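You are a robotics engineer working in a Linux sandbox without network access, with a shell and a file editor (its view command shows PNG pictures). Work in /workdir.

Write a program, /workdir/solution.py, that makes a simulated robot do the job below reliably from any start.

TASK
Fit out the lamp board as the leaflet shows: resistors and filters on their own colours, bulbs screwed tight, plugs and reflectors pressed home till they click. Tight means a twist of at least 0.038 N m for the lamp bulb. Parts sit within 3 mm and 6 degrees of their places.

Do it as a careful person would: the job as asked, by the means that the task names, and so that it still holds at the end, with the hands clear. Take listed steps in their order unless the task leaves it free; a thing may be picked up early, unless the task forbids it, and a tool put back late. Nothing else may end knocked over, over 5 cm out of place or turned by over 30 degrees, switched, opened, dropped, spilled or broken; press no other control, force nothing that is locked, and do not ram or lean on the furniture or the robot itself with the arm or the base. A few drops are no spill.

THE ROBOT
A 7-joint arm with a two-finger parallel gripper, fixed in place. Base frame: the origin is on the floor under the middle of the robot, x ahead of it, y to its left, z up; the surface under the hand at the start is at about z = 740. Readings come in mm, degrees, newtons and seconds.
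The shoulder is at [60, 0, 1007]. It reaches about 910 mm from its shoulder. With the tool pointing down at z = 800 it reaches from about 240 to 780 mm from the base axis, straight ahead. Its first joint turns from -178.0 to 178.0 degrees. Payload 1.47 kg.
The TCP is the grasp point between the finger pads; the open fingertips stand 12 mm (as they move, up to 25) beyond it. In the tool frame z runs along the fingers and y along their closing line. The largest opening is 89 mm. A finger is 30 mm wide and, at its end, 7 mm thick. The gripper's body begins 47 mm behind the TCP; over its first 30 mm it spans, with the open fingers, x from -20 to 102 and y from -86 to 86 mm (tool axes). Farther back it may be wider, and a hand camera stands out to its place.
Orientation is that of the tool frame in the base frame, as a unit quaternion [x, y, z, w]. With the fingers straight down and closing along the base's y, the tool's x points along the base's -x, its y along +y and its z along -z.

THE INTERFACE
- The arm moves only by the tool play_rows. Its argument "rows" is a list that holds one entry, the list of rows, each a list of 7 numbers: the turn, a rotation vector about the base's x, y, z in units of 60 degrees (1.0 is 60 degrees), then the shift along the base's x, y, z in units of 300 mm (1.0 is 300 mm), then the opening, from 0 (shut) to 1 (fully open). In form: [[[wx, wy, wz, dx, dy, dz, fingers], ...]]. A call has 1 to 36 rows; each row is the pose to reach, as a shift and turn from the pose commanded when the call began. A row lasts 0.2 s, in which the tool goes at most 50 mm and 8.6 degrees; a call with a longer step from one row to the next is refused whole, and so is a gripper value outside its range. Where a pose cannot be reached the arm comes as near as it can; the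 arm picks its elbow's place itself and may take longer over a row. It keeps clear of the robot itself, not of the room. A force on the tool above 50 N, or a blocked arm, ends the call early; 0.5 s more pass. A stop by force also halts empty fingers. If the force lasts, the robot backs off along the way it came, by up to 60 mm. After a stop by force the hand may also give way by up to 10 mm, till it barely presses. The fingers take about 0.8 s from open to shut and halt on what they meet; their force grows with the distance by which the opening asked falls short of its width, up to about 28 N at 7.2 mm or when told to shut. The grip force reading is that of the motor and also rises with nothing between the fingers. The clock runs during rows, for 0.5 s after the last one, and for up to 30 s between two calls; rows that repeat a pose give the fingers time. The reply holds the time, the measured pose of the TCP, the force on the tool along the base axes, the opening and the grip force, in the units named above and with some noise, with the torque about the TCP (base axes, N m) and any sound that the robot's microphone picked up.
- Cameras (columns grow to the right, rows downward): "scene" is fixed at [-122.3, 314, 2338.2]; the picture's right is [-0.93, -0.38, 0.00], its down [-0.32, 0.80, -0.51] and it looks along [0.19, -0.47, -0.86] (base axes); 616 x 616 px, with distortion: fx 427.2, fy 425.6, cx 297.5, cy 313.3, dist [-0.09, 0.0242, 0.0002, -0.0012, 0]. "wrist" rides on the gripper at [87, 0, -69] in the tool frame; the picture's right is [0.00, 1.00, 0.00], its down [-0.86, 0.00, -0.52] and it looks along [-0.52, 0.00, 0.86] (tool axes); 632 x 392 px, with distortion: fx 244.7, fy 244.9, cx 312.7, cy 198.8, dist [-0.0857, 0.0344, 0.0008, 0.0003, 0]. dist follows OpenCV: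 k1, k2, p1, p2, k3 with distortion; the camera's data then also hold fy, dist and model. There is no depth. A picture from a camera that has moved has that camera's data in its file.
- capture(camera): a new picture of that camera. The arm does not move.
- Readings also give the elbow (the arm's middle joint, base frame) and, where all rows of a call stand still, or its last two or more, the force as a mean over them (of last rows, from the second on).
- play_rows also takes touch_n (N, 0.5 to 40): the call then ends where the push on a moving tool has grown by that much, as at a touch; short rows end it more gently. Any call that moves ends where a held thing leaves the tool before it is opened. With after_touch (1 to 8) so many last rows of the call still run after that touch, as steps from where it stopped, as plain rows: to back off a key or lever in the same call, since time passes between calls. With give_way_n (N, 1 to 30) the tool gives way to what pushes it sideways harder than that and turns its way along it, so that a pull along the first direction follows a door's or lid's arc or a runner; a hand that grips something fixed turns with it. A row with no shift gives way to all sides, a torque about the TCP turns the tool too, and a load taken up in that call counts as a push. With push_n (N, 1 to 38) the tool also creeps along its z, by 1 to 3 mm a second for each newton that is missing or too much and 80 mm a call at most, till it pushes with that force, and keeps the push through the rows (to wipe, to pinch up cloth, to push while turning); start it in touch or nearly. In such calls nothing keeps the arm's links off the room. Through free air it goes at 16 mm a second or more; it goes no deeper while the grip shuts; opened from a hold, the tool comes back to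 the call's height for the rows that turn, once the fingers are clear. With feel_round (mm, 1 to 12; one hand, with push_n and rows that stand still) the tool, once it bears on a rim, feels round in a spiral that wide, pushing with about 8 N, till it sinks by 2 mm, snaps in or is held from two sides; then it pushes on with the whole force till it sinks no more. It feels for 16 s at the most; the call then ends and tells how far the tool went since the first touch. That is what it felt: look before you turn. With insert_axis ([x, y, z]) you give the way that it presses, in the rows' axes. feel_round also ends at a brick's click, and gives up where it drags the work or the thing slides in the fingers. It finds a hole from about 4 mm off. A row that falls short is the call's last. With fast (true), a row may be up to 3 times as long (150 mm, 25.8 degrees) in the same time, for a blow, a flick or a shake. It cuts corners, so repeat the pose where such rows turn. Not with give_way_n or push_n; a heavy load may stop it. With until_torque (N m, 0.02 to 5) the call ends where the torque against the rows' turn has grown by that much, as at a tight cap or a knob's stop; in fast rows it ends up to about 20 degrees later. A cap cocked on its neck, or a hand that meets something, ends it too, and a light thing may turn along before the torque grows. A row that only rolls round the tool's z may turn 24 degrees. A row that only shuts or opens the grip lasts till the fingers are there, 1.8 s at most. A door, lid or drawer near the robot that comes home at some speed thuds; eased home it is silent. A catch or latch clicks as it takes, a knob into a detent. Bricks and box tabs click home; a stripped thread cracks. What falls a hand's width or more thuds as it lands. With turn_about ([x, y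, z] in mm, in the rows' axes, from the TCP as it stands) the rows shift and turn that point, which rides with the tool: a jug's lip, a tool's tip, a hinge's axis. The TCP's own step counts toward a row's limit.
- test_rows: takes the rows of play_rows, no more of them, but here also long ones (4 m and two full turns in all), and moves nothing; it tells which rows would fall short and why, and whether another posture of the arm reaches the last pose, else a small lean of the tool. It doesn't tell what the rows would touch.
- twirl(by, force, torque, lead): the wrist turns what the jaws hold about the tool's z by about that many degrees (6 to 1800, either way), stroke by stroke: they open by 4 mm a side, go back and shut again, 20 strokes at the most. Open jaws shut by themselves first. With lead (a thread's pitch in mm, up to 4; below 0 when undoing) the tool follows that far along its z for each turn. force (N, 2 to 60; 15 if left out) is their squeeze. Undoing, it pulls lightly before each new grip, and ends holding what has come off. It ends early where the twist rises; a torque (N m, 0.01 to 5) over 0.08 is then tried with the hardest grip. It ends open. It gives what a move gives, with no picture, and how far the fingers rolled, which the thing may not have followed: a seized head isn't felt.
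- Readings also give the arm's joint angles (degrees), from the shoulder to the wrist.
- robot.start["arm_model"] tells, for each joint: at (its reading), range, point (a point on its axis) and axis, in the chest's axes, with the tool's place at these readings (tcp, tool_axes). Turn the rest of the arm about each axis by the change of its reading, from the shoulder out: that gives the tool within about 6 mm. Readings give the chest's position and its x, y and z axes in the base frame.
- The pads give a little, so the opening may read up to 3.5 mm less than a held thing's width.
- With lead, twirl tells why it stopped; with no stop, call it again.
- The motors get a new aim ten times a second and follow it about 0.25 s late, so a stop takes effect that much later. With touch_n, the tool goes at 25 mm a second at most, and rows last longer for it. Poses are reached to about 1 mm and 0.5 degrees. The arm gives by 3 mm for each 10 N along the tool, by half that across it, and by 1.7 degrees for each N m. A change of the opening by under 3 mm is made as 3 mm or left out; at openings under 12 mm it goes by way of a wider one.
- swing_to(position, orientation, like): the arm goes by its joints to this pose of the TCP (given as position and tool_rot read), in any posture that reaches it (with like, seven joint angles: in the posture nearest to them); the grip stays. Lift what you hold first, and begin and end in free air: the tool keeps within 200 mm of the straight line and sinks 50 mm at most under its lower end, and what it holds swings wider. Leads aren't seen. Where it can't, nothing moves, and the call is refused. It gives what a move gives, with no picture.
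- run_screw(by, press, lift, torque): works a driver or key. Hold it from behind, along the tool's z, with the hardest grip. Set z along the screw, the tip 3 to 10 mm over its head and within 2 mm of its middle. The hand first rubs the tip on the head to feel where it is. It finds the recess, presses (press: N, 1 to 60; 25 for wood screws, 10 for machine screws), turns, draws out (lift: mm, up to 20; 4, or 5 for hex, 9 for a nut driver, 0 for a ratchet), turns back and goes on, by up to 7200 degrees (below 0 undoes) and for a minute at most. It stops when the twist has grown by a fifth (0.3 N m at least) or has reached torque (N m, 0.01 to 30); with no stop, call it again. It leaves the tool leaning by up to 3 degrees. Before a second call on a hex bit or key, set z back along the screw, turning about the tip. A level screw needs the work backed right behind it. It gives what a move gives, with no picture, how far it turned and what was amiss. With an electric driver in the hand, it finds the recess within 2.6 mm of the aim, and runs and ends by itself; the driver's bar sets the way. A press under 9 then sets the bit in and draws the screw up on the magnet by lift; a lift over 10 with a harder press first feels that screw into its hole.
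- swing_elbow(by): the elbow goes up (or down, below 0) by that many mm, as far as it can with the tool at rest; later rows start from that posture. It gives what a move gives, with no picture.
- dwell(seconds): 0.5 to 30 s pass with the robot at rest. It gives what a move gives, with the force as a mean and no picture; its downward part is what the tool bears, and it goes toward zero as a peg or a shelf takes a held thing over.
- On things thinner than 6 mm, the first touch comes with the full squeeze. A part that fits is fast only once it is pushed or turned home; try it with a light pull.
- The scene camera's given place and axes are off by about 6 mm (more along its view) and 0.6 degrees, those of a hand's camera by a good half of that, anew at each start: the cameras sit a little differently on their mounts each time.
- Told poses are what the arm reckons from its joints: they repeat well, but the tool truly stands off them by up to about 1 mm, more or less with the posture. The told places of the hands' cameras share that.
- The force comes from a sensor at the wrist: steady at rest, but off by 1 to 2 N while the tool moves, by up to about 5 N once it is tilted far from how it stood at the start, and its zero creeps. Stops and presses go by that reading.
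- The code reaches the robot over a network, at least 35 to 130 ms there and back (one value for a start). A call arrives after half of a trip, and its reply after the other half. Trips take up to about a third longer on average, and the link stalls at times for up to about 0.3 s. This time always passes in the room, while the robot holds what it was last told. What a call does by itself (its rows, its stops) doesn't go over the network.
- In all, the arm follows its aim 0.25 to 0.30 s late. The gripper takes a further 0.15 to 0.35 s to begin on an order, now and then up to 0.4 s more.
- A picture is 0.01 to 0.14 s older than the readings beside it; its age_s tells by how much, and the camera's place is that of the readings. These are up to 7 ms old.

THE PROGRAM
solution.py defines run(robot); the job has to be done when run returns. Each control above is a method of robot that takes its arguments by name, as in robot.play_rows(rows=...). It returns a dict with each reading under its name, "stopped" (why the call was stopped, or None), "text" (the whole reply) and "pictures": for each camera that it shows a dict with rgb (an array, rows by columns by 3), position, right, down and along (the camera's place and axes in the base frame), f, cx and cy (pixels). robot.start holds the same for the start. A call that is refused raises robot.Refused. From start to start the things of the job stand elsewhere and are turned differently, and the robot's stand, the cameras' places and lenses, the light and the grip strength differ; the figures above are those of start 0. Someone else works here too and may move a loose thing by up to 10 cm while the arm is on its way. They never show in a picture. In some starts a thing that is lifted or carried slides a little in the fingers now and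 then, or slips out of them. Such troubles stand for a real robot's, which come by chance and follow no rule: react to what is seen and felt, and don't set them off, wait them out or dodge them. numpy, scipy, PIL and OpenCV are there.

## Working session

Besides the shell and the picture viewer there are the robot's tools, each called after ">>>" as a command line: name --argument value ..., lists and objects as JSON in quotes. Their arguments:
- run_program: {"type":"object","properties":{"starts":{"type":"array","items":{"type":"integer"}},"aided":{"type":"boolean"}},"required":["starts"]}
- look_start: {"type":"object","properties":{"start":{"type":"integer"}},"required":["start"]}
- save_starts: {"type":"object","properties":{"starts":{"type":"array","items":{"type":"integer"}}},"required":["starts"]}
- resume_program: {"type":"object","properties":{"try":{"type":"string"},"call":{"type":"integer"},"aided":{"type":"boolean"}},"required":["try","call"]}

Start 0 reads:
time: 0.0
position: [365.9, 139.5, 1092.6]
tool_rot: [0.0, 1.0, 0.0, 0.0]
contact_force: [0.0, 0.0, 0.0]
moment: [0.0, 0.0, 0.0]
finger_gap: 88.8
grasp_force: 0.0
joint angles: [68.6, -33.8, -31.3, 121.5, -16.8, 88.3, -137.7]
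elbow: [40.0, -127.0, 1275.0]
chest position: [-0.1, -0.1, 1007.0]
chest axes: [[1.0, -0.0004, 0.0], [0.0004, 1.0, 0.0], [0.0, 0.0, 1.0]]
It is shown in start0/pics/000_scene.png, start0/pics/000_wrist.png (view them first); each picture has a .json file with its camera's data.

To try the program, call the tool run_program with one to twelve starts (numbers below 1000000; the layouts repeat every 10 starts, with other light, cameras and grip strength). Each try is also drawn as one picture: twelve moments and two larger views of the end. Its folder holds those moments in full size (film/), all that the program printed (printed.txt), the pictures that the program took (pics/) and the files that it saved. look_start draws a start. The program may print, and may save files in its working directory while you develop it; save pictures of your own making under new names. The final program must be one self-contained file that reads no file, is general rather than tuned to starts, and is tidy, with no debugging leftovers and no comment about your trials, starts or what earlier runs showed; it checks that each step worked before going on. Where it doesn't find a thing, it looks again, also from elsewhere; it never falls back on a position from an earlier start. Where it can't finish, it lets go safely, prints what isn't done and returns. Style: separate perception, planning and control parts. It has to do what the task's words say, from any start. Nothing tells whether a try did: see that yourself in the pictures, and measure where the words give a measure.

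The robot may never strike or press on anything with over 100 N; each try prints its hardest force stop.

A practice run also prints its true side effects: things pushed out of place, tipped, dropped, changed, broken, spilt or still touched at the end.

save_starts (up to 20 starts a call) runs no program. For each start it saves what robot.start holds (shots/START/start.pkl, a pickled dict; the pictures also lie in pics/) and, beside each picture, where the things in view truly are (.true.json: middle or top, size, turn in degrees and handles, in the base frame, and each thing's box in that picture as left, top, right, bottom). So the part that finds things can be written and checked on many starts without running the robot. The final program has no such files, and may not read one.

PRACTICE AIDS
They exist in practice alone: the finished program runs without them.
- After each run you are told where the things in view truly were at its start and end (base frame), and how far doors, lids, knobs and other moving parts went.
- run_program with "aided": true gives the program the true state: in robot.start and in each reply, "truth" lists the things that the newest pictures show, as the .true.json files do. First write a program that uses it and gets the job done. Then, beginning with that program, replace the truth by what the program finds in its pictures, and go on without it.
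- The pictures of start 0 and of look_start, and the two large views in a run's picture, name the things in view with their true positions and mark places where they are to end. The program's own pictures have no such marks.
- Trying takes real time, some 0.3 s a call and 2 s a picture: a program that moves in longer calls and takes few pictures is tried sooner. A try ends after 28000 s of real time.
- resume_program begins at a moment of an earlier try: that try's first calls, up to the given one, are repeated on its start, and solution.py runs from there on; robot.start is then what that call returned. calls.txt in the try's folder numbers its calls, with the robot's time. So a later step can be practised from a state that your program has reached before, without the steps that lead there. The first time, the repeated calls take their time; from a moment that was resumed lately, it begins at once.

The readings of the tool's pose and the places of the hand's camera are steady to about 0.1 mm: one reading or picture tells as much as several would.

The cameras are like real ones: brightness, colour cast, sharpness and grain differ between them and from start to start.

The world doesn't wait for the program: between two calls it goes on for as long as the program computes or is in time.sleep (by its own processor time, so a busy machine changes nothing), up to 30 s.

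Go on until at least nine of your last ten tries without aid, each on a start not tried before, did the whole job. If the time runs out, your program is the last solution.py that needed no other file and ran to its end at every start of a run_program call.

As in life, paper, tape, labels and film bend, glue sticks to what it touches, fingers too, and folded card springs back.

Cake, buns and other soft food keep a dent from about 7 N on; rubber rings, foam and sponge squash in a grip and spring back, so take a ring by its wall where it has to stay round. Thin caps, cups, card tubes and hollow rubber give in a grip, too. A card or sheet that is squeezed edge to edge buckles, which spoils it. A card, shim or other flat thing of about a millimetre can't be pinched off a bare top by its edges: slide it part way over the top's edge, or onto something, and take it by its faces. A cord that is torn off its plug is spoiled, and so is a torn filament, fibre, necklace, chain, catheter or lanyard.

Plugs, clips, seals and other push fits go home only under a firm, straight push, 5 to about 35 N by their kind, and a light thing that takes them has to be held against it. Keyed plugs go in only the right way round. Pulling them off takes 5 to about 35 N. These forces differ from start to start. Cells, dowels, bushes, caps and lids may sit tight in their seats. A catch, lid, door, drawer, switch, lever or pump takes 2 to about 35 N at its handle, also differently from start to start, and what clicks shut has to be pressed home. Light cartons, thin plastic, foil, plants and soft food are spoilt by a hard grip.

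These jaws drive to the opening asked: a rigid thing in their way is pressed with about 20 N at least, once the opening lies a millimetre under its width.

```bash
cd /workdir; ls -laR . | head -50; cat start0/pics/*.json; nproc; free -g; python3 -c "import cv2, numpy, scipy; print(cv2.__version__, numpy.__version__, scipy.__version__)"
```

```text
.:
total 16
drwxr-xr-x  4 agent agent 4096 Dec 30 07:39 .
drwxr-xr-x 22 root  root  4096 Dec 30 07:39 ..
drwxr-xr-x  2 agent agent 4096 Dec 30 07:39 pics
drwxr-xr-x  3 agent agent 4096 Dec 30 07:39 start0

./pics:
total 8
drwxr-xr-x 2 agent agent 4096 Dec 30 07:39 .
drwxr-xr-x 4 agent agent 4096 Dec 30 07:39 ..

./start0:
total 12
drwxr-xr-x 3 agent agent 4096 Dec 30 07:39 .
drwxr-xr-x 4 agent agent 4096 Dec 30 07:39 ..
drwxr-xr-x 2 agent agent 4096 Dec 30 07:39 pics

./start0/pics:
total 816
drwxr-xr-x 2 agent agent   4096 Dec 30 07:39 .
drwxr-xr-x 3 agent agent   4096 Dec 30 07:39 ..
-rw-r--r-- 1 agent agent    275 Jan  1  1970 000_scene.json
-rw-r--r-- 1 agent agent 518755 Jan  1  1970 000_scene.png
-rw-r--r-- 1 agent agent    269 Jan  1  1970 000_wrist.json
-rw-r--r-- 1 agent agent 295457 Jan  1  1970 000_wrist.png
{"position": [-122.3, 314.0, 2338.2], "right": [-0.9269, -0.3752, 0.0], "down": [-0.3224, 0.7965, -0.5115], "along": [0.1919, -0.4741, -0.8593], "f": 427.2, "cx": 297.5, "cy": 313.3, "fy": 425.6, "dist": [-0.09, 0.0242, 0.0002, -0.0012, 0], "model": "radial", "age_s": 0.033}{"position": [278.3, 139.3, 1163.0], "right": [0.0009, 1.0, -0.0005], "down": [0.856, -0.0005, 0.517], "along": [0.517, -0.0009, -0.856], "f": 244.7, "cx": 312.7, "cy": 198.8, "fy": 244.9, "dist": [-0.0857, 0.0344, 0.0008, 0.0003, 0], "model": "radial", "age_s": 0.034}2
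               total        used        free      shared  buff/cache   available
Mem:               3           0           3           0           0           3
Swap:              0           0           0
4.12.0 2.3.5 1.16.1
```

View /workdir/start0/pics/000_scene.png

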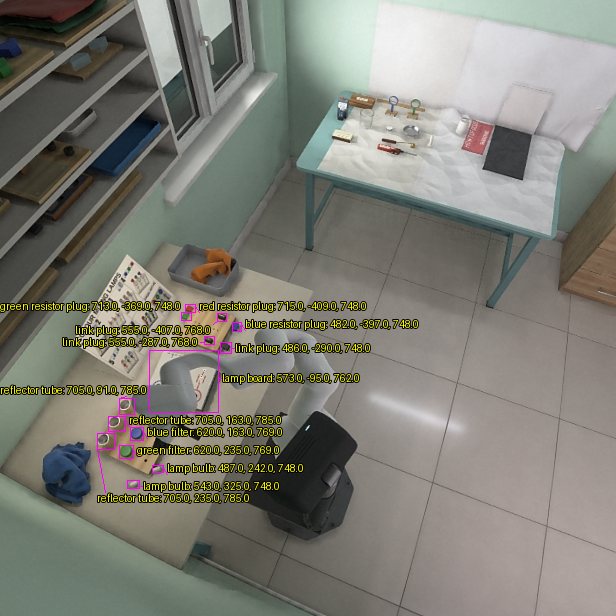

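View /workdir/start0/pics/000_wrist.png

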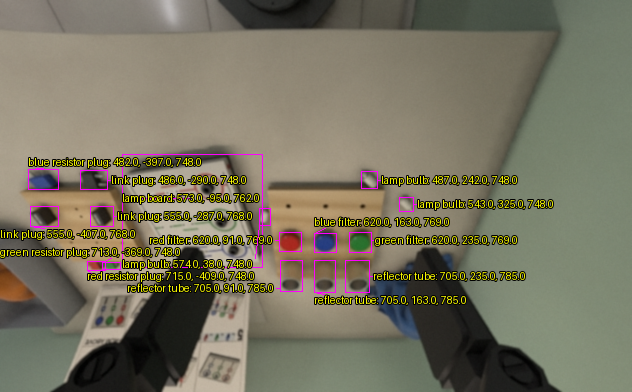

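>>> save_starts --starts '[0,1,2,3,4,5,6,7,8,9,10,11,12,13,14,15,16,17,18,19]'

```text
shots/0: start.pkl, pics/000_scene.true.json, pics/000_wrist.true.json
shots/1: start.pkl, pics/000_scene.true.json, pics/000_wrist.true.json
shots/2: start.pkl, pics/000_scene.true.json, pics/000_wrist.true.json
shots/3: start.pkl, pics/000_scene.true.json, pics/000_wrist.true.json
shots/4: start.pkl, pics/000_scene.true.json, pics/000_wrist.true.json
shots/5: start.pkl, pics/000_scene.true.json, pics/000_wrist.true.json
shots/6: start.pkl, pics/000_scene.true.json, pics/000_wrist.true.json
shots/7: start.pkl, pics/000_scene.true.json, pics/000_wrist.true.json
shots/8: start.pkl, pics/000_scene.true.json, pics/000_wrist.true.json
shots/9: start.pkl, pics/000_scene.true.json, pics/000_wrist.true.json
shots/10: start.pkl, pics/000_scene.true.json, pics/000_wrist.true.json
shots/11: start.pkl, pics/000_scene.true.json, pics/000_wrist.true.json
shots/12: start.pkl, pics/000_scene.true.json, pics/000_wrist.true.json
shots/13: start.pkl, pics/000_scene.true.json, pics/000_wrist.true.json
shots/14: start.pkl, pics/000_scene.true.json, pics/000_wrist.true.json
shots/15: start.pkl, pics/000_scene.true.json, pics/000_wrist.true.json
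shots/16: start.pkl, pics/000_scene.true.json, pics/000_wrist.true.json
shots/17: start.pkl, pics/000_scene.true.json, pics/000_wrist.true.json
shots/18: start.pkl, pics/000_scene.true.json, pics/000_wrist.true.json
shots/19: start.pkl, pics/000_scene.true.json, pics/000_wrist.true.json
```

>>> look_start --start 1

```text
time: 0.0
position: [404.5, -225.9, 1086.5]
tool_rot: [0.001, 1.0, 0.001, 0.001]
contact_force: [0.0, 0.0, 0.0]
moment: [0.0, 0.0, 0.0]
finger_gap: 88.7
grasp_force: 0.1
joint angles: [-42.1, -13.0, 7.6, 110.9, 1.8, 81.9, 145.2]
elbow: [52.9, 15.1, 1304.0]
chest position: [0.1, -0.0, 1007.0]
chest axes: [[1.0, 0.0, 0.0], [0.0, 1.0, 0.0], [0.0, 0.0, 1.0]]
pictures: runs/002_start1/pics/000_scene.png, runs/002_start1/pics/000_wrist.png
```

```bash
cd /workdir; ls -R shots/0 runs; cat shots/0/pics/000_wrist.true.json; echo; cat shots/0/pics/000_scene.true.json; python3 -c "
import pickle
d=pickle.load(open('shots/0/start.pkl','rb'))
for k,v in d.items():
    if k=='pictures':
        for c,p in v.items():
            print(c,{kk:(vv if kk!='rgb' else vv.shape) for kk,vv in p.items()})
    else: print(k,':',v)
"
```

```text
runs:
002_start1

runs/002_start1:
pics

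runs/002_start1/pics:
000_scene.json
000_scene.png
000_wrist.json
000_wrist.png

shots/0:
pics
start.pkl

shots/0/pics:
000_scene.json
000_scene.png
000_scene.true.json
000_wrist.json
000_wrist.png
000_wrist.true.json
{"time_s": 0.0, "things": [{"name": "lamp board", "centre": [573.0, -95.0, 762.0], "size": [240.0, 200.0, 44.0], "yaw": 8.0, "tilt": 0, "foot_top_z": [740.0, 784.0], "box": [122, 154, 262, 267]}, {"name": "red filter", "centre": [620.0, 91.0, 769.0], "size": [44.0, 44.0, 21.0], "yaw": -90.0, "tilt": 0, "foot_top_z": [759.0, 780.0], "box": [279, 232, 301, 251]}, {"name": "green filter", "centre": [620.0, 235.0, 769.0], "size": [44.0, 44.0, 21.0], "yaw": -90.0, "tilt": 0, "foot_top_z": [759.0, 780.0], "box": [349, 232, 371, 252]}, {"name": "blue filter", "centre": [620.0, 163.0, 769.0], "size": [44.0, 44.0, 21.0], "yaw": -90.0, "tilt": 0, "foot_top_z": [759.0, 780.0], "box": [314, 233, 336, 252]}, {"name": "link plug", "centre": [555.0, -287.0, 768.0], "size": [16.0, 34.0, 38.0], "yaw": -90.0, "tilt": 0, "foot_top_z": [749.0, 787.0], "box": [90, 206, 113, 226]}, {"name": "red resistor plug", "centre": [715.0, -409.0, 748.0], "size": [16.0, 34.0, 38.0], "yaw": -94.0, "tilt": 90, "foot_top_z": [740.0, 756.0], "box": [87, 261, 105, 270]}, {"name": "lamp bulb", "centre": [543.0, 325.0, 748.0], "size": [16.0, 16.0, 38.0], "yaw": 48.0, "tilt": 90, "foot_top_z": [740.0, 756.0], "box": [399, 197, 413, 211]}, {"name": "reflector tube", "centre": [705.0, 235.0, 785.0], "size": [44.0, 44.0, 52.0], "yaw": -90.0, "tilt": 0, "foot_top_z": [759.0, 811.0], "box": [345, 260, 369, 292]}, {"name": "link plug", "centre": [486.0, -290.0, 748.0], "size": [16.0, 34.0, 38.0], "yaw": 86.0, "tilt": 90, "foot_top_z": [740.0, 756.0], "box": [80, 170, 107, 189]}, {"name": "green resistor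 plug", "centre": [713.0, -369.0, 748.0], "size": [16.0, 34.0, 38.0], "yaw": -104.0, "tilt": 90, "foot_top_z": [740.0, 756.0], "box": [102, 262, 120, 269]}, {"name": "lamp bulb", "centre": [487.0, 242.0, 748.0], "size": [16.0, 16.0, 38.0], "yaw": -133.0, "tilt": 90, "foot_top_z": [740.0, 756.0], "box": [361, 171, 377, 188]}, {"name": "reflector tube", "centre": [705.0, 163.0, 785.0], "size": [44.0, 44.0, 52.0], "yaw": -90.0, "tilt": 0, "foot_top_z": [759.0, 811.0], "box": [314, 260, 335, 292]}, {"name": "link plug", "centre": [555.0, -407.0, 768.0], "size": [16.0, 34.0, 38.0], "yaw": -90.0, "tilt": 0, "foot_top_z": [749.0, 787.0], "box": [30, 206, 58, 226]}, {"name": "blue resistor plug", "centre": [482.0, -397.0, 748.0], "size": [16.0, 34.0, 38.0], "yaw": -170.0, "tilt": 90, "foot_top_z": [740.0, 756.0], "box": [28, 169, 58, 189]}, {"name": "lamp bulb", "centre": [574.0, 38.0, 748.0], "size": [16.0, 16.0, 38.0], "yaw": -24.0, "tilt": 90, "foot_top_z": [740.0, 756.0], "box": [259, 208, 270, 225]}, {"name": "reflector tube", "centre": [705.0, 91.0, 785.0], "size": [44.0, 44.0, 52.0], "yaw": -90.0, "tilt": 0, "foot_top_z": [759.0, 811.0], "box": [280, 260, 302, 291]}]}
{"time_s": 0.0, "things": [{"name": "lamp board", "centre": [573.0, -95.0, 762.0], "size": [240.0, 200.0, 44.0], "yaw": 8.0, "tilt": 0, "foot_top_z": [740.0, 784.0], "box": [149, 350, 218, 412]}, {"name": "red filter", "centre": [620.0, 91.0, 769.0], "size": [44.0, 44.0, 21.0], "yaw": -90.0, "tilt": 0, "foot_top_z": [759.0, 780.0]}, {"name": "green filter", "centre": [620.0, 235.0, 769.0], "size": [44.0, 44.0, 21.0], "yaw": -90.0, "tilt": 0, "foot_top_z": [759.0, 780.0], "box": [119, 445, 133, 458]}, {"name": "blue filter", "centre": [620.0, 163.0, 769.0], "size": [44.0, 44.0, 21.0], "yaw": -90.0, "tilt": 0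, "foot_top_z": [759.0, 780.0], "box": [130, 427, 143, 440]}, {"name": "link plug", "centre": [555.0, -287.0, 768.0], "size": [16.0, 34.0, 38.0], "yaw": -90.0, "tilt": 0, "foot_top_z": [749.0, 787.0], "box": [204, 336, 214, 344]}, {"name": "red resistor plug", "centre": [715.0, -409.0, 748.0], "size": [16.0, 34.0, 38.0], "yaw": -94.0, "tilt": 90, "foot_top_z": [740.0, 756.0], "box": [185, 304, 195, 312]}, {"name": "lamp bulb", "centre": [543.0, 325.0, 748.0], "size": [16.0, 16.0, 38.0], "yaw": 48.0, "tilt": 90, "foot_top_z": [740.0, 756.0], "box": [127, 480, 139, 488]}, {"name": "reflector tube", "centre": [705.0, 235.0, 785.0], "size": [44.0, 44.0, 52.0], "yaw": -90.0, "tilt": 0, "foot_top_z": [759.0, 811.0], "box": [97, 433, 114, 449]}, {"name": "link plug", "centre": [486.0, -290.0, 748.0], "size": [16.0, 34.0, 38.0], "yaw": 86.0, "tilt": 90, "foot_top_z": [740.0, 756.0], "box": [220, 342, 231, 353]}, {"name": "green resistor plug", "centre": [713.0, -369.0, 748.0], "size": [16.0, 34.0, 38.0], "yaw": -104.0, "tilt": 90, "foot_top_z": [740.0, 756.0], "box": [181, 312, 191, 320]}, {"name": "lamp bulb", "centre": [487.0, 242.0, 748.0], "size": [16.0, 16.0, 38.0], "yaw": -133.0, "tilt": 90, "foot_top_z": [740.0, 756.0], "box": [152, 465, 163, 472]}, {"name": "reflector tube", "centre": [705.0, 163.0, 785.0], "size": [44.0, 44.0, 52.0], "yaw": -90.0, "tilt": 0, "foot_top_z": [759.0, 811.0], "box": [108, 416, 125, 431]}, {"name": "link plug", "centre": [555.0, -407.0, 768.0], "size": [16.0, 34.0, 38.0], "yaw": -90.0, "tilt": 0, "foot_top_z": [749.0, 787.0], "box": [217, 313, 226, 321]}, {"name": "blue resistor plug", "centre": [482.0, -397.0, 748.0], "size": [16.0, 34.0, 38.0], "yaw": -170.0, "tilt": 90, "foot_top_z": [740.0, 756.0], "box": [232, 322, 241, 331]}, {"name": "lamp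 bulb", "centre": [574.0, 38.0, 748.0], "size": [16.0, 16.0, 38.0], "yaw": -24.0, "tilt": 90, "foot_top_z": [740.0, 756.0]}, {"name": "reflector tube", "centre": [705.0, 91.0, 785.0], "size": [44.0, 44.0, 52.0], "yaw": -90.0, "tilt": 0, "foot_top_z": [759.0, 811.0], "box": [119, 398, 134, 414]}]}stopped : None
text : time: 0.0
position: [365.9, 139.5, 1092.6]
tool_rot: [0.0, 1.0, 0.0, 0.0]
contact_force: [0.0, 0.0, 0.0]
moment: [0.0, 0.0, 0.0]
finger_gap: 88.8
grasp_force: 0.0
joint angles: [68.6, -33.8, -31.3, 121.5, -16.8, 88.3, -137.7]
elbow: [40.0, -127.0, 1275.0]
chest position: [-0.1, -0.1, 1007.0]
chest axes: [[1.0, -0.0004, 0.0], [0.0004, 1.0, 0.0], [0.0, 0.0, 1.0]]
time : 0.0
position : [365.9, 139.5, 1092.6]
tool_rot : [0.0, 1.0, 0.0, 0.0]
contact_force : [0.0, 0.0, 0.0]
moment : [0.0, 0.0, 0.0]
finger_gap : 88.8
grasp_force : 0.0
joint angles : [68.6, -33.8, -31.3, 121.5, -16.8, 88.3, -137.7]
elbow : [40.0, -127.0, 1275.0]
chest position : [-0.1, -0.1, 1007.0]
chest axes : [[1.0, -0.0004, 0.0], [0.0004, 1.0, 0.0], [0.0, 0.0, 1.0]]
scene {'position': array([-122.3,  314. , 2338.2]), 'right': array([-0.9269, -0.3752,  0.    ]), 'down': array([-0.3224,  0.7965, -0.5115]), 'along': array([ 0.1919, -0.4741, -0.8593]), 'f': 427.2, 'cx': 297.5, 'cy': 313.3, 'fy': 425.6, 'dist': array([-0.09  ,  0.0242,  0.0002, -0.0012,  0.    ]), 'model': 'radial', 'age_s': 0.033, 'rgb': (616, 616, 3)}
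wrist {'position': array([ 278.3,  139.3, 1163. ]), 'right': array([ 9.e-04,  1.e+00, -5.e-04]), 'down': array([ 8.56e-01, -5.00e-04,  5.17e-01]), 'along': array([ 0.517 , -0.0009, -0.856 ]), 'f': 244.7, 'cx': 312.7, 'cy': 198.8, 'fy': 244.9, 'dist': array([-0.0857,  0.0344,  0.0008,  0.0003,  0.    ]), 'model': 'radial', 'age_s': 0.034, 'rgb': (392, 632, 3)}
arm_model : {'at': [68.62, -33.78, -31.32, 121.51, -16.8, 88.28, -137.69], 'range': [[-175.0, 175.0], [-116.0, 118.0], [-175.0, 175.0], [-3.0, 181.0], [-175.0, 175.0], [-95.0, 178.0], [-175.0, 175.0]], 'point': [[60.0, 0.0, 0.0], [60.0, 0.0, 0.0], [0.6, -151.7, 243.5], [39.6, -127.0, 268.5], [309.5, 88.4, 332.5], [309.5, 88.4, 332.5], [365.8, 139.6, 235.6]], 'axis': [[0.0, 0.0, 1.0], [-0.9312, 0.3645, 0.0], [-0.2027, -0.5178, 0.8311], [-0.638, 0.7137, 0.2891], [0.7393, 0.6728, -0.0294], [-0.6731, 0.7396, 0.0002], [0.0003, 0.0005, -1.0]], 'slides': [False, False, False, False, False, False, False], 'tcp': [365.8, 139.6, 85.8], 'tool_axes': [[-1.0, 0.0001, -0.0003], [0.0001, 1.0, 0.0005], [0.0003, 0.0005, -1.0]]}
```

View /workdir/runs/002_start1/pics/000_wrist.png

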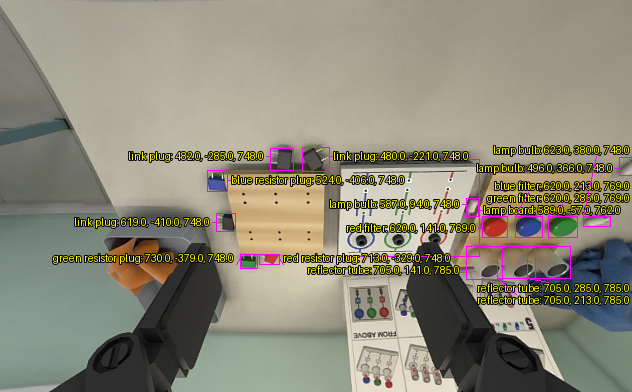

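View /workdir/runs/002_start1/pics/000_scene.png

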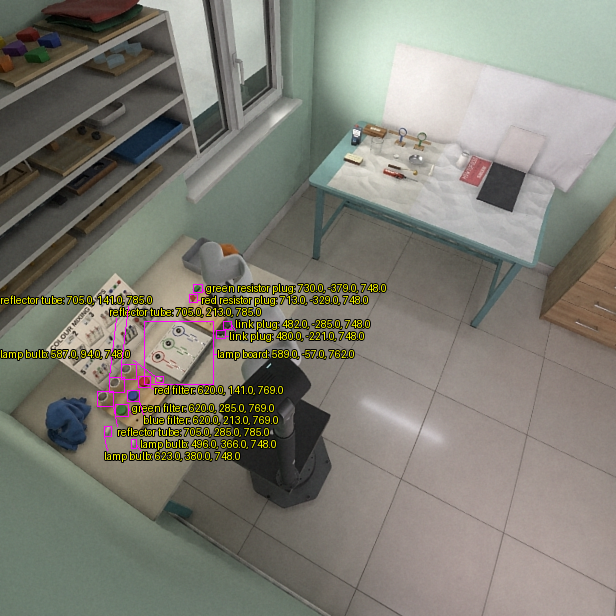

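```bash
cd /workdir; mkdir -p dev; cat > dev/list_truth.py <<'E'
import json,pickle
for s in range(20):
    d=pickle.load(open(f'shots/{s}/start.pkl','rb'))
    print('=== start',s,d['position'],d['joint angles'], d['chest position'])
    w=d['pictures']['wrist']; print('  wrist f',w['f'],w['cx'],w['cy'],w['dist'],w['rgb'].shape, w['position']-d['position'], w['along'])
    t={}
    for c in('scene','wrist'):
        for th in json.load(open(f'shots/{s}/pics/000_{c}.true.json'))['things']:
            t[(th['name'],tuple(th['centre']))]=th
    if s<10 or s in (10,11):
      for k in sorted(t):
        th=t[k]; print('   ',th['name'],th['centre'],th['size'],'yaw',th['yaw'],'tilt',th['tilt'],th['foot_top_z'], {a:b for a,b in th.items() if a not in('name','centre','size','yaw','tilt','foot_top_z','box')})
E
python3 dev/list_truth.py
python3 - <<'E'
import cv2,numpy as np,pickle
ims=[]
for s in range(10):
    d=pickle.load(open(f'/workdir/shots/{s}/start.pkl','rb'))
    im=d['pictures']['wrist']['rgb'][...,::-1].copy()
    im=cv2.resize(im,(632,392))
    cv2.putText(im,str(s),(10,30),0,1,(0,0,255),2)
    ims.append(im)
cv2.imwrite('/workdir/dev/w_a.png',np.vstack([np.hstack(ims[i:i+2]) for i in (0,2,4)]))
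cv2.imwrite('/workdir/dev/w_b.png',np.vstack([np.hstack(ims[i:i+2]) for i in (6,8)]))
E
```

```text
=== start 0 [365.9, 139.5, 1092.6] [68.6, -33.8, -31.3, 121.5, -16.8, 88.3, -137.7] [-0.1, -0.1, 1007.0]
  wrist f 244.7 312.7 198.8 [-0.0857  0.0344  0.0008  0.0003  0.    ] (392, 632, 3) [-87.6  -0.2  70.4] [ 0.517  -0.0009 -0.856 ]
    blue filter [620.0, 163.0, 769.0] [44.0, 44.0, 21.0] yaw -90.0 tilt 0 [759.0, 780.0] {}
    blue resistor plug [482.0, -397.0, 748.0] [16.0, 34.0, 38.0] yaw -170.0 tilt 90 [740.0, 756.0] {}
    green filter [620.0, 235.0, 769.0] [44.0, 44.0, 21.0] yaw -90.0 tilt 0 [759.0, 780.0] {}
    green resistor plug [713.0, -369.0, 748.0] [16.0, 34.0, 38.0] yaw -104.0 tilt 90 [740.0, 756.0] {}
    lamp board [573.0, -95.0, 762.0] [240.0, 200.0, 44.0] yaw 8.0 tilt 0 [740.0, 784.0] {}
    lamp bulb [487.0, 242.0, 748.0] [16.0, 16.0, 38.0] yaw -133.0 tilt 90 [740.0, 756.0] {}
    lamp bulb [543.0, 325.0, 748.0] [16.0, 16.0, 38.0] yaw 48.0 tilt 90 [740.0, 756.0] {}
    lamp bulb [574.0, 38.0, 748.0] [16.0, 16.0, 38.0] yaw -24.0 tilt 90 [740.0, 756.0] {}
    link plug [486.0, -290.0, 748.0] [16.0, 34.0, 38.0] yaw 86.0 tilt 90 [740.0, 756.0] {}
    link plug [555.0, -407.0, 768.0] [16.0, 34.0, 38.0] yaw -90.0 tilt 0 [749.0, 787.0] {}
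    link plug [555.0, -287.0, 768.0] [16.0, 34.0, 38.0] yaw -90.0 tilt 0 [749.0, 787.0] {}
    red filter [620.0, 91.0, 769.0] [44.0, 44.0, 21.0] yaw -90.0 tilt 0 [759.0, 780.0] {}
    red resistor plug [715.0, -409.0, 748.0] [16.0, 34.0, 38.0] yaw -94.0 tilt 90 [740.0, 756.0] {}
    reflector tube [705.0, 91.0, 785.0] [44.0, 44.0, 52.0] yaw -90.0 tilt 0 [759.0, 811.0] {}
    reflector tube [705.0, 163.0, 785.0] [44.0, 44.0, 52.0] yaw -90.0 tilt 0 [759.0, 811.0] {}
    reflector tube [705.0, 235.0, 785.0] [44.0, 44.0, 52.0] yaw -90.0 tilt 0 [759.0, 811.0] {}
=== start 1 [404.5, -225.9, 1086.5] [-42.1, -13.0, 7.6, 110.9, 1.8, 81.9, 145.2] [0.1, -0.0, 1007.0]
  wrist f 244.7 312.7 198.8 [-0.0857  0.0344  0.0008  0.0003  0.    ] (392, 632, 3) [-87.   -1.2  70.3] [ 0.5185 -0.0016 -0.8551]
    blue filter [620.0, 213.0, 769.0] [44.0, 44.0, 21.0] yaw -90.0 tilt 0 [759.0, 780.0] {}
    blue resistor plug [524.0, -406.0, 748.0] [16.0, 34.0, 38.0] yaw 173.0 tilt 90 [740.0, 756.0] {}
    green filter [620.0, 285.0, 769.0] [44.0, 44.0, 21.0] yaw -90.0 tilt 0 [759.0, 780.0] {}
    green resistor plug [730.0, -379.0, 748.0] [16.0, 34.0, 38.0] yaw 176.0 tilt 90 [740.0, 756.0] {}
    lamp board [589.0, -57.0, 762.0] [240.0, 200.0, 44.0] yaw -89.0 tilt 0 [740.0, 784.0] {}
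    lamp bulb [496.0, 366.0, 748.0] [16.0, 16.0, 38.0] yaw 149.0 tilt 90 [740.0, 756.0] {}
    lamp bulb [587.0, 94.0, 748.0] [16.0, 16.0, 38.0] yaw -2.0 tilt 90 [740.0, 756.0] {}
    lamp bulb [623.0, 380.0, 748.0] [16.0, 16.0, 38.0] yaw 109.0 tilt 90 [740.0, 756.0] {}
    link plug [480.0, -221.0, 748.0] [16.0, 34.0, 38.0] yaw 120.0 tilt 90 [740.0, 756.0] {}
    link plug [482.0, -285.0, 748.0] [16.0, 34.0, 38.0] yaw -99.0 tilt 90 [740.0, 756.0] {}
    link plug [619.0, -410.0, 748.0] [16.0, 34.0, 38.0] yaw -102.0 tilt 90 [740.0, 756.0] {}
    red filter [620.0, 141.0, 769.0] [44.0, 44.0, 21.0] yaw -90.0 tilt 0 [759.0, 780.0] {}
    red resistor plug [713.0, -329.0, 748.0] [16.0, 34.0, 38.0] yaw -118.0 tilt 90 [740.0, 756.0] {}
    reflector tube [705.0, 141.0, 785.0] [44.0, 44.0, 52.0] yaw -90.0 tilt 0 [759.0, 811.0] {}
    reflector tube [705.0, 213.0, 785.0] [44.0, 44.0, 52.0] yaw -90.0 tilt 0 [759.0, 811.0] {}
    reflector tube [705.0, 285.0, 785.0] [44.0, 44.0, 52.0] yaw -90.0 tilt 0 [759.0, 811.0] {}
=== start 2 [458.9, -63.6, 1068.6] [-94.5, -44.0, 59.2, 112.8, 36.7, 92.8, 137.9] [0.1, -0.2, 1007.0]
  wrist f 244.7 312.7 198.8 [-0.0857  0.0344  0.0008  0.0003  0.    ] (392, 632, 3) [-87.2  -0.8  70. ] [ 5.185e-01  5.000e-04 -8.550e-01]
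    blue filter [620.0, 313.0, 769.0] [44.0, 44.0, 21.0] yaw -90.0 tilt 0 [759.0, 780.0] {}
    blue resistor plug [585.0, -309.0, 748.0] [16.0, 34.0, 38.0] yaw 75.0 tilt 90 [740.0, 756.0] {}
    green filter [620.0, 385.0, 769.0] [44.0, 44.0, 21.0] yaw -90.0 tilt 0 [759.0, 780.0] {}
    green resistor plug [722.0, -185.0, 748.0] [16.0, 34.0, 38.0] yaw -10.0 tilt 90 [740.0, 756.0] {}
    lamp board [575.0, 44.0, 762.0] [240.0, 200.0, 44.0] yaw -85.0 tilt 0 [740.0, 784.0] {}
    lamp bulb [492.0, 438.0, 748.0] [16.0, 16.0, 38.0] yaw -172.0 tilt 90 [740.0, 756.0] {}
    lamp bulb [548.0, 460.0, 748.0] [16.0, 16.0, 38.0] yaw 73.0 tilt 90 [740.0, 756.0] {}
    lamp bulb [788.0, 348.0, 748.0] [16.0, 16.0, 38.0] yaw 139.0 tilt 90 [740.0, 756.0] {}
    link plug [529.0, -310.0, 748.0] [16.0, 34.0, 38.0] yaw -170.0 tilt 90 [740.0, 756.0] {}
    link plug [555.0, -257.0, 768.0] [16.0, 34.0, 38.0] yaw -90.0 tilt 0 [749.0, 787.0] {}
    link plug [555.0, -197.0, 768.0] [16.0, 34.0, 38.0] yaw -90.0 tilt 0 [749.0, 787.0] {}
    red filter [620.0, 241.0, 769.0] [44.0, 44.0, 21.0] yaw -90.0 tilt 0 [759.0, 780.0] {}
    red resistor plug [645.0, -197.0, 768.0] [16.0, 34.0, 38.0] yaw -90.0 tilt 0 [749.0, 787.0] {}
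    reflector tube [705.0, 241.0, 785.0] [44.0, 44.0, 52.0] yaw -90.0 tilt 0 [759.0, 811.0] {}
    reflector tube [705.0, 313.0, 785.0] [44.0, 44.0, 52.0] yaw -90.0 tilt 0 [759.0, 811.0] {}
    reflector tube [705.0, 385.0, 785.0] [44.0, 44.0, 52.0] yaw -90.0 tilt 0 [759.0, 811.0] {}
=== start 3 [337.1, 331.4, 1025.8] [49.1, -8.9, 0.9, 116.9, 0.2, 72.0, -129.9] [-0.2, -0.1, 1007.0]
  wrist f 244.7 312.7 198.8 [-0.0857  0.0344  0.0008  0.0003  0.    ] (392, 632, 3) [-87.2   1.1  70.3] [ 5.175e-01  8.000e-04 -8.556e-01]
    blue filter [620.0, 263.0, 769.0] [44.0, 44.0, 21.0] yaw -90.0 tilt 0 [759.0, 780.0] {}
    blue resistor plug [645.0, -187.0, 768.0] [16.0, 34.0, 38.0] yaw -90.0 tilt 0 [749.0, 787.0] {}
    bulb rack [625.0, 263.0, 749.0] [220.0, 240.0, 19.0] yaw -90.0 tilt 0 [740.0, 759.0] {}
    green filter [620.0, 335.0, 769.0] [44.0, 44.0, 21.0] yaw -90.0 tilt 0 [759.0, 780.0] {}
    green resistor plug [722.0, -294.0, 748.0] [16.0, 34.0, 38.0] yaw 170.0 tilt 90 [740.0, 756.0] {}
    lamp board [604.0, 7.0, 762.0] [240.0, 200.0, 44.0] yaw -87.0 tilt 0 [740.0, 784.0] {}
    lamp bulb [488.0, 324.0, 748.0] [16.0, 16.0, 38.0] yaw -128.0 tilt 90 [740.0, 756.0] {}
    lamp bulb [610.0, 422.0, 748.0] [16.0, 16.0, 38.0] yaw -143.0 tilt 90 [740.0, 756.0] {}
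    link plug [488.0, -226.0, 748.0] [16.0, 34.0, 38.0] yaw -87.0 tilt 90 [740.0, 756.0] {}
    link plug [555.0, -187.0, 768.0] [16.0, 34.0, 38.0] yaw -90.0 tilt 0 [749.0, 787.0] {}
    link plug [565.0, -399.0, 759.0] [16.0, 34.0, 38.0] yaw -85.0 tilt 180 [740.0, 778.0] {}
    red filter [620.0, 191.0, 769.0] [44.0, 44.0, 21.0] yaw -90.0 tilt 0 [759.0, 780.0] {}
    red resistor plug [742.0, -255.0, 748.0] [16.0, 34.0, 38.0] yaw -84.0 tilt 90 [740.0, 756.0] {}
    reflector tube [705.0, 191.0, 785.0] [44.0, 44.0, 52.0] yaw -90.0 tilt 0 [759.0, 811.0] {}
    reflector tube [705.0, 263.0, 785.0] [44.0, 44.0, 52.0] yaw -90.0 tilt 0 [759.0, 811.0] {}
    reflector tube [705.0, 335.0, 785.0] [44.0, 44.0, 52.0] yaw -90.0 tilt 0 [759.0, 811.0] {}
=== start 4 [378.7, -99.0, 1087.3] [-91.3, -50.4, 45.2, 120.8, 33.6, 98.1, 126.7] [-0.1, 0.1, 1006.9]
  wrist f 244.7 312.7 198.8 [-0.0857  0.0344  0.0008  0.0003  0.    ] (392, 632, 3) [-87.1  -0.1  70.1] [ 0.5175  0.0013 -0.8557]
    blue filter [620.0, 263.0, 769.0] [44.0, 44.0, 21.0] yaw -90.0 tilt 0 [759.0, 780.0] {}
    blue resistor plug [667.0, -138.0, 748.0] [16.0, 34.0, 38.0] yaw 178.0 tilt 90 [740.0, 756.0] {}
    green filter [620.0, 335.0, 769.0] [44.0, 44.0, 21.0] yaw -90.0 tilt 0 [759.0, 780.0] {}
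    green resistor plug [723.0, -204.0, 748.0] [16.0, 34.0, 38.0] yaw -10.0 tilt 90 [740.0, 756.0] {}
    lamp board [655.0, 1.0, 762.0] [240.0, 200.0, 44.0] yaw 178.0 tilt 0 [740.0, 784.0] {}
    lamp bulb [491.0, 286.0, 748.0] [16.0, 16.0, 38.0] yaw 68.0 tilt 90 [740.0, 756.0] {}
    lamp bulb [540.0, 191.0, 768.0] [16.0, 16.0, 38.0] yaw -90.0 tilt 0 [748.0, 787.0] {}
    lamp bulb [564.0, 411.0, 748.0] [16.0, 16.0, 38.0] yaw -18.0 tilt 90 [740.0, 756.0] {}
    link plug [555.0, -247.0, 768.0] [16.0, 34.0, 38.0] yaw -90.0 tilt 0 [749.0, 787.0] {}
    link plug [578.0, -358.0, 748.0] [16.0, 34.0, 38.0] yaw 9.0 tilt 90 [740.0, 756.0] {}
    link plug [679.0, -357.0, 748.0] [16.0, 34.0, 38.0] yaw 166.0 tilt 90 [740.0, 756.0] {}
    red filter [620.0, 191.0, 769.0] [44.0, 44.0, 21.0] yaw -90.0 tilt 0 [759.0, 780.0] {}
    red resistor plug [734.0, -286.0, 748.0] [16.0, 34.0, 38.0] yaw -107.0 tilt 90 [740.0, 756.0] {}
    reflector tube [705.0, 191.0, 785.0] [44.0, 44.0, 52.0] yaw -90.0 tilt 0 [759.0, 811.0] {}
    reflector tube [705.0, 263.0, 785.0] [44.0, 44.0, 52.0] yaw -90.0 tilt 0 [759.0, 811.0] {}
    reflector tube [705.0, 335.0, 785.0] [44.0, 44.0, 52.0] yaw -90.0 tilt 0 [759.0, 811.0] {}
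=== start 5 [456.0, -187.2, 1000.7] [-42.6, -7.5, 16.5, 119.3, 2.3, 68.0, 152.9] [0.1, 0.0, 1007.0]
  wrist f 244.7 312.7 198.8 [-0.0857  0.0344  0.0008  0.0003  0.    ] (392, 632, 3) [-87.7   0.   70.3] [ 5.166e-01 -8.000e-04 -8.562e-01]
    blue filter [620.0, 163.0, 769.0] [44.0, 44.0, 21.0] yaw -90.0 tilt 0 [759.0, 780.0] {}
    blue resistor plug [656.0, -278.0, 768.0] [16.0, 34.0, 38.0] yaw -102.0 tilt 0 [749.0, 787.0] {}
    green filter [620.0, 235.0, 769.0] [44.0, 44.0, 21.0] yaw -90.0 tilt 0 [759.0, 780.0] {}
    green resistor plug [720.0, -318.0, 748.0] [16.0, 34.0, 38.0] yaw 88.0 tilt 90 [740.0, 756.0] {}
    lamp board [642.0, -99.0, 762.0] [240.0, 200.0, 44.0] yaw 88.0 tilt 0 [740.0, 784.0] {}
    lamp bulb [492.0, 267.0, 748.0] [16.0, 16.0, 38.0] yaw 48.0 tilt 90 [740.0, 756.0] {}
    lamp bulb [543.0, 290.0, 748.0] [16.0, 16.0, 38.0] yaw 178.0 tilt 90 [740.0, 756.0] {}
    lamp bulb [772.0, 155.0, 748.0] [16.0, 16.0, 38.0] yaw -111.0 tilt 90 [740.0, 756.0] {}
    link plug [487.0, -279.0, 748.0] [16.0, 34.0, 38.0] yaw -79.0 tilt 90 [740.0, 756.0] {}
    link plug [556.0, -318.0, 768.0] [16.0, 34.0, 38.0] yaw -102.0 tilt 0 [749.0, 787.0] {}
    link plug [560.0, -444.0, 748.0] [16.0, 34.0, 38.0] yaw 131.0 tilt 90 [740.0, 756.0] {}
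    red filter [620.0, 91.0, 769.0] [44.0, 44.0, 21.0] yaw -90.0 tilt 0 [759.0, 780.0] {}
    red resistor plug [696.0, -441.0, 748.0] [16.0, 34.0, 38.0] yaw 124.0 tilt 90 [740.0, 756.0] {}
    reflector tube [705.0, 91.0, 785.0] [44.0, 44.0, 52.0] yaw -90.0 tilt 0 [759.0, 811.0] {}
    reflector tube [705.0, 163.0, 785.0] [44.0, 44.0, 52.0] yaw -90.0 tilt 0 [759.0, 811.0] {}
    reflector tube [705.0, 235.0, 785.0] [44.0, 44.0, 52.0] yaw -90.0 tilt 0 [759.0, 811.0] {}
=== start 6 [411.2, -212.5, 1022.9] [-40.1, -13.2, 8.1, 121.4, 2.0, 71.6, 147.2] [0.1, -0.0, 1007.1]
  wrist f 244.7 312.7 198.8 [-0.0857  0.0344  0.0008  0.0003  0.    ] (392, 632, 3) [-87.3   0.6  70.4] [ 0.5175  0.     -0.8556]
    blue filter [620.0, 263.0, 769.0] [44.0, 44.0, 21.0] yaw -90.0 tilt 0 [759.0, 780.0] {}
    blue resistor plug [500.0, -304.0, 748.0] [16.0, 34.0, 38.0] yaw 107.0 tilt 90 [740.0, 756.0] {}
    green filter [620.0, 335.0, 769.0] [44.0, 44.0, 21.0] yaw -90.0 tilt 0 [759.0, 780.0] {}
    green resistor plug [661.0, -286.0, 768.0] [16.0, 34.0, 38.0] yaw -74.0 tilt 0 [749.0, 787.0] {}
    lamp board [590.0, 12.0, 762.0] [240.0, 200.0, 44.0] yaw -87.0 tilt 0 [740.0, 784.0] {}
    lamp bulb [464.0, 336.0, 748.0] [16.0, 16.0, 38.0] yaw -68.0 tilt 90 [740.0, 756.0] {}
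    lamp bulb [565.0, 412.0, 748.0] [16.0, 16.0, 38.0] yaw 151.0 tilt 90 [740.0, 756.0] {}
    lamp bulb [772.0, 186.0, 748.0] [16.0, 16.0, 38.0] yaw 74.0 tilt 90 [740.0, 756.0] {}
    link plug [510.0, -351.0, 748.0] [16.0, 34.0, 38.0] yaw 96.0 tilt 90 [740.0, 756.0] {}
    link plug [558.0, -253.0, 768.0] [16.0, 34.0, 38.0] yaw -74.0 tilt 0 [749.0, 787.0] {}
    link plug [628.0, -170.0, 768.0] [16.0, 34.0, 38.0] yaw 101.0 tilt 0 [749.0, 787.0] {}
    red filter [620.0, 191.0, 769.0] [44.0, 44.0, 21.0] yaw -90.0 tilt 0 [759.0, 780.0] {}
    red resistor plug [730.0, -239.0, 748.0] [16.0, 34.0, 38.0] yaw 112.0 tilt 90 [740.0, 756.0] {}
    reflector tube [705.0, 191.0, 785.0] [44.0, 44.0, 52.0] yaw -90.0 tilt 0 [759.0, 811.0] {}
    reflector tube [705.0, 263.0, 785.0] [44.0, 44.0, 52.0] yaw -90.0 tilt 0 [759.0, 811.0] {}
    reflector tube [705.0, 335.0, 785.0] [44.0, 44.0, 52.0] yaw -90.0 tilt 0 [759.0, 811.0] {}
=== start 7 [483.8, 225.9, 990.4] [21.0, 1.2, 7.2, 111.7, -0.2, 67.1, -151.8] [0.1, 0.1, 1006.8]
  wrist f 244.7 312.7 198.8 [-0.0857  0.0344  0.0008  0.0003  0.    ] (392, 632, 3) [-86.9   0.5  69.9] [ 5.17e-01  5.00e-04 -8.56e-01]
    blue filter [620.0, 163.0, 769.0] [44.0, 44.0, 21.0] yaw -90.0 tilt 0 [759.0, 780.0] {}
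    blue resistor plug [722.0, -238.0, 748.0] [16.0, 34.0, 38.0] yaw -129.0 tilt 90 [740.0, 756.0] {}Traceback (most recent call last):
  File "/workdir/dev/list_truth.py", line 12, in <module>
    th=t[k]; print('   ',th['name'],th['centre'],th['size'],'yaw',th['yaw'],'tilt',th['tilt'],th['foot_top_z'], {a:b for a,b in th.items() if a not in('name','centre','size','yaw','tilt','foot_top_z','box')})
                                                 ~~^^^^^^^^
KeyError: 'size'
```

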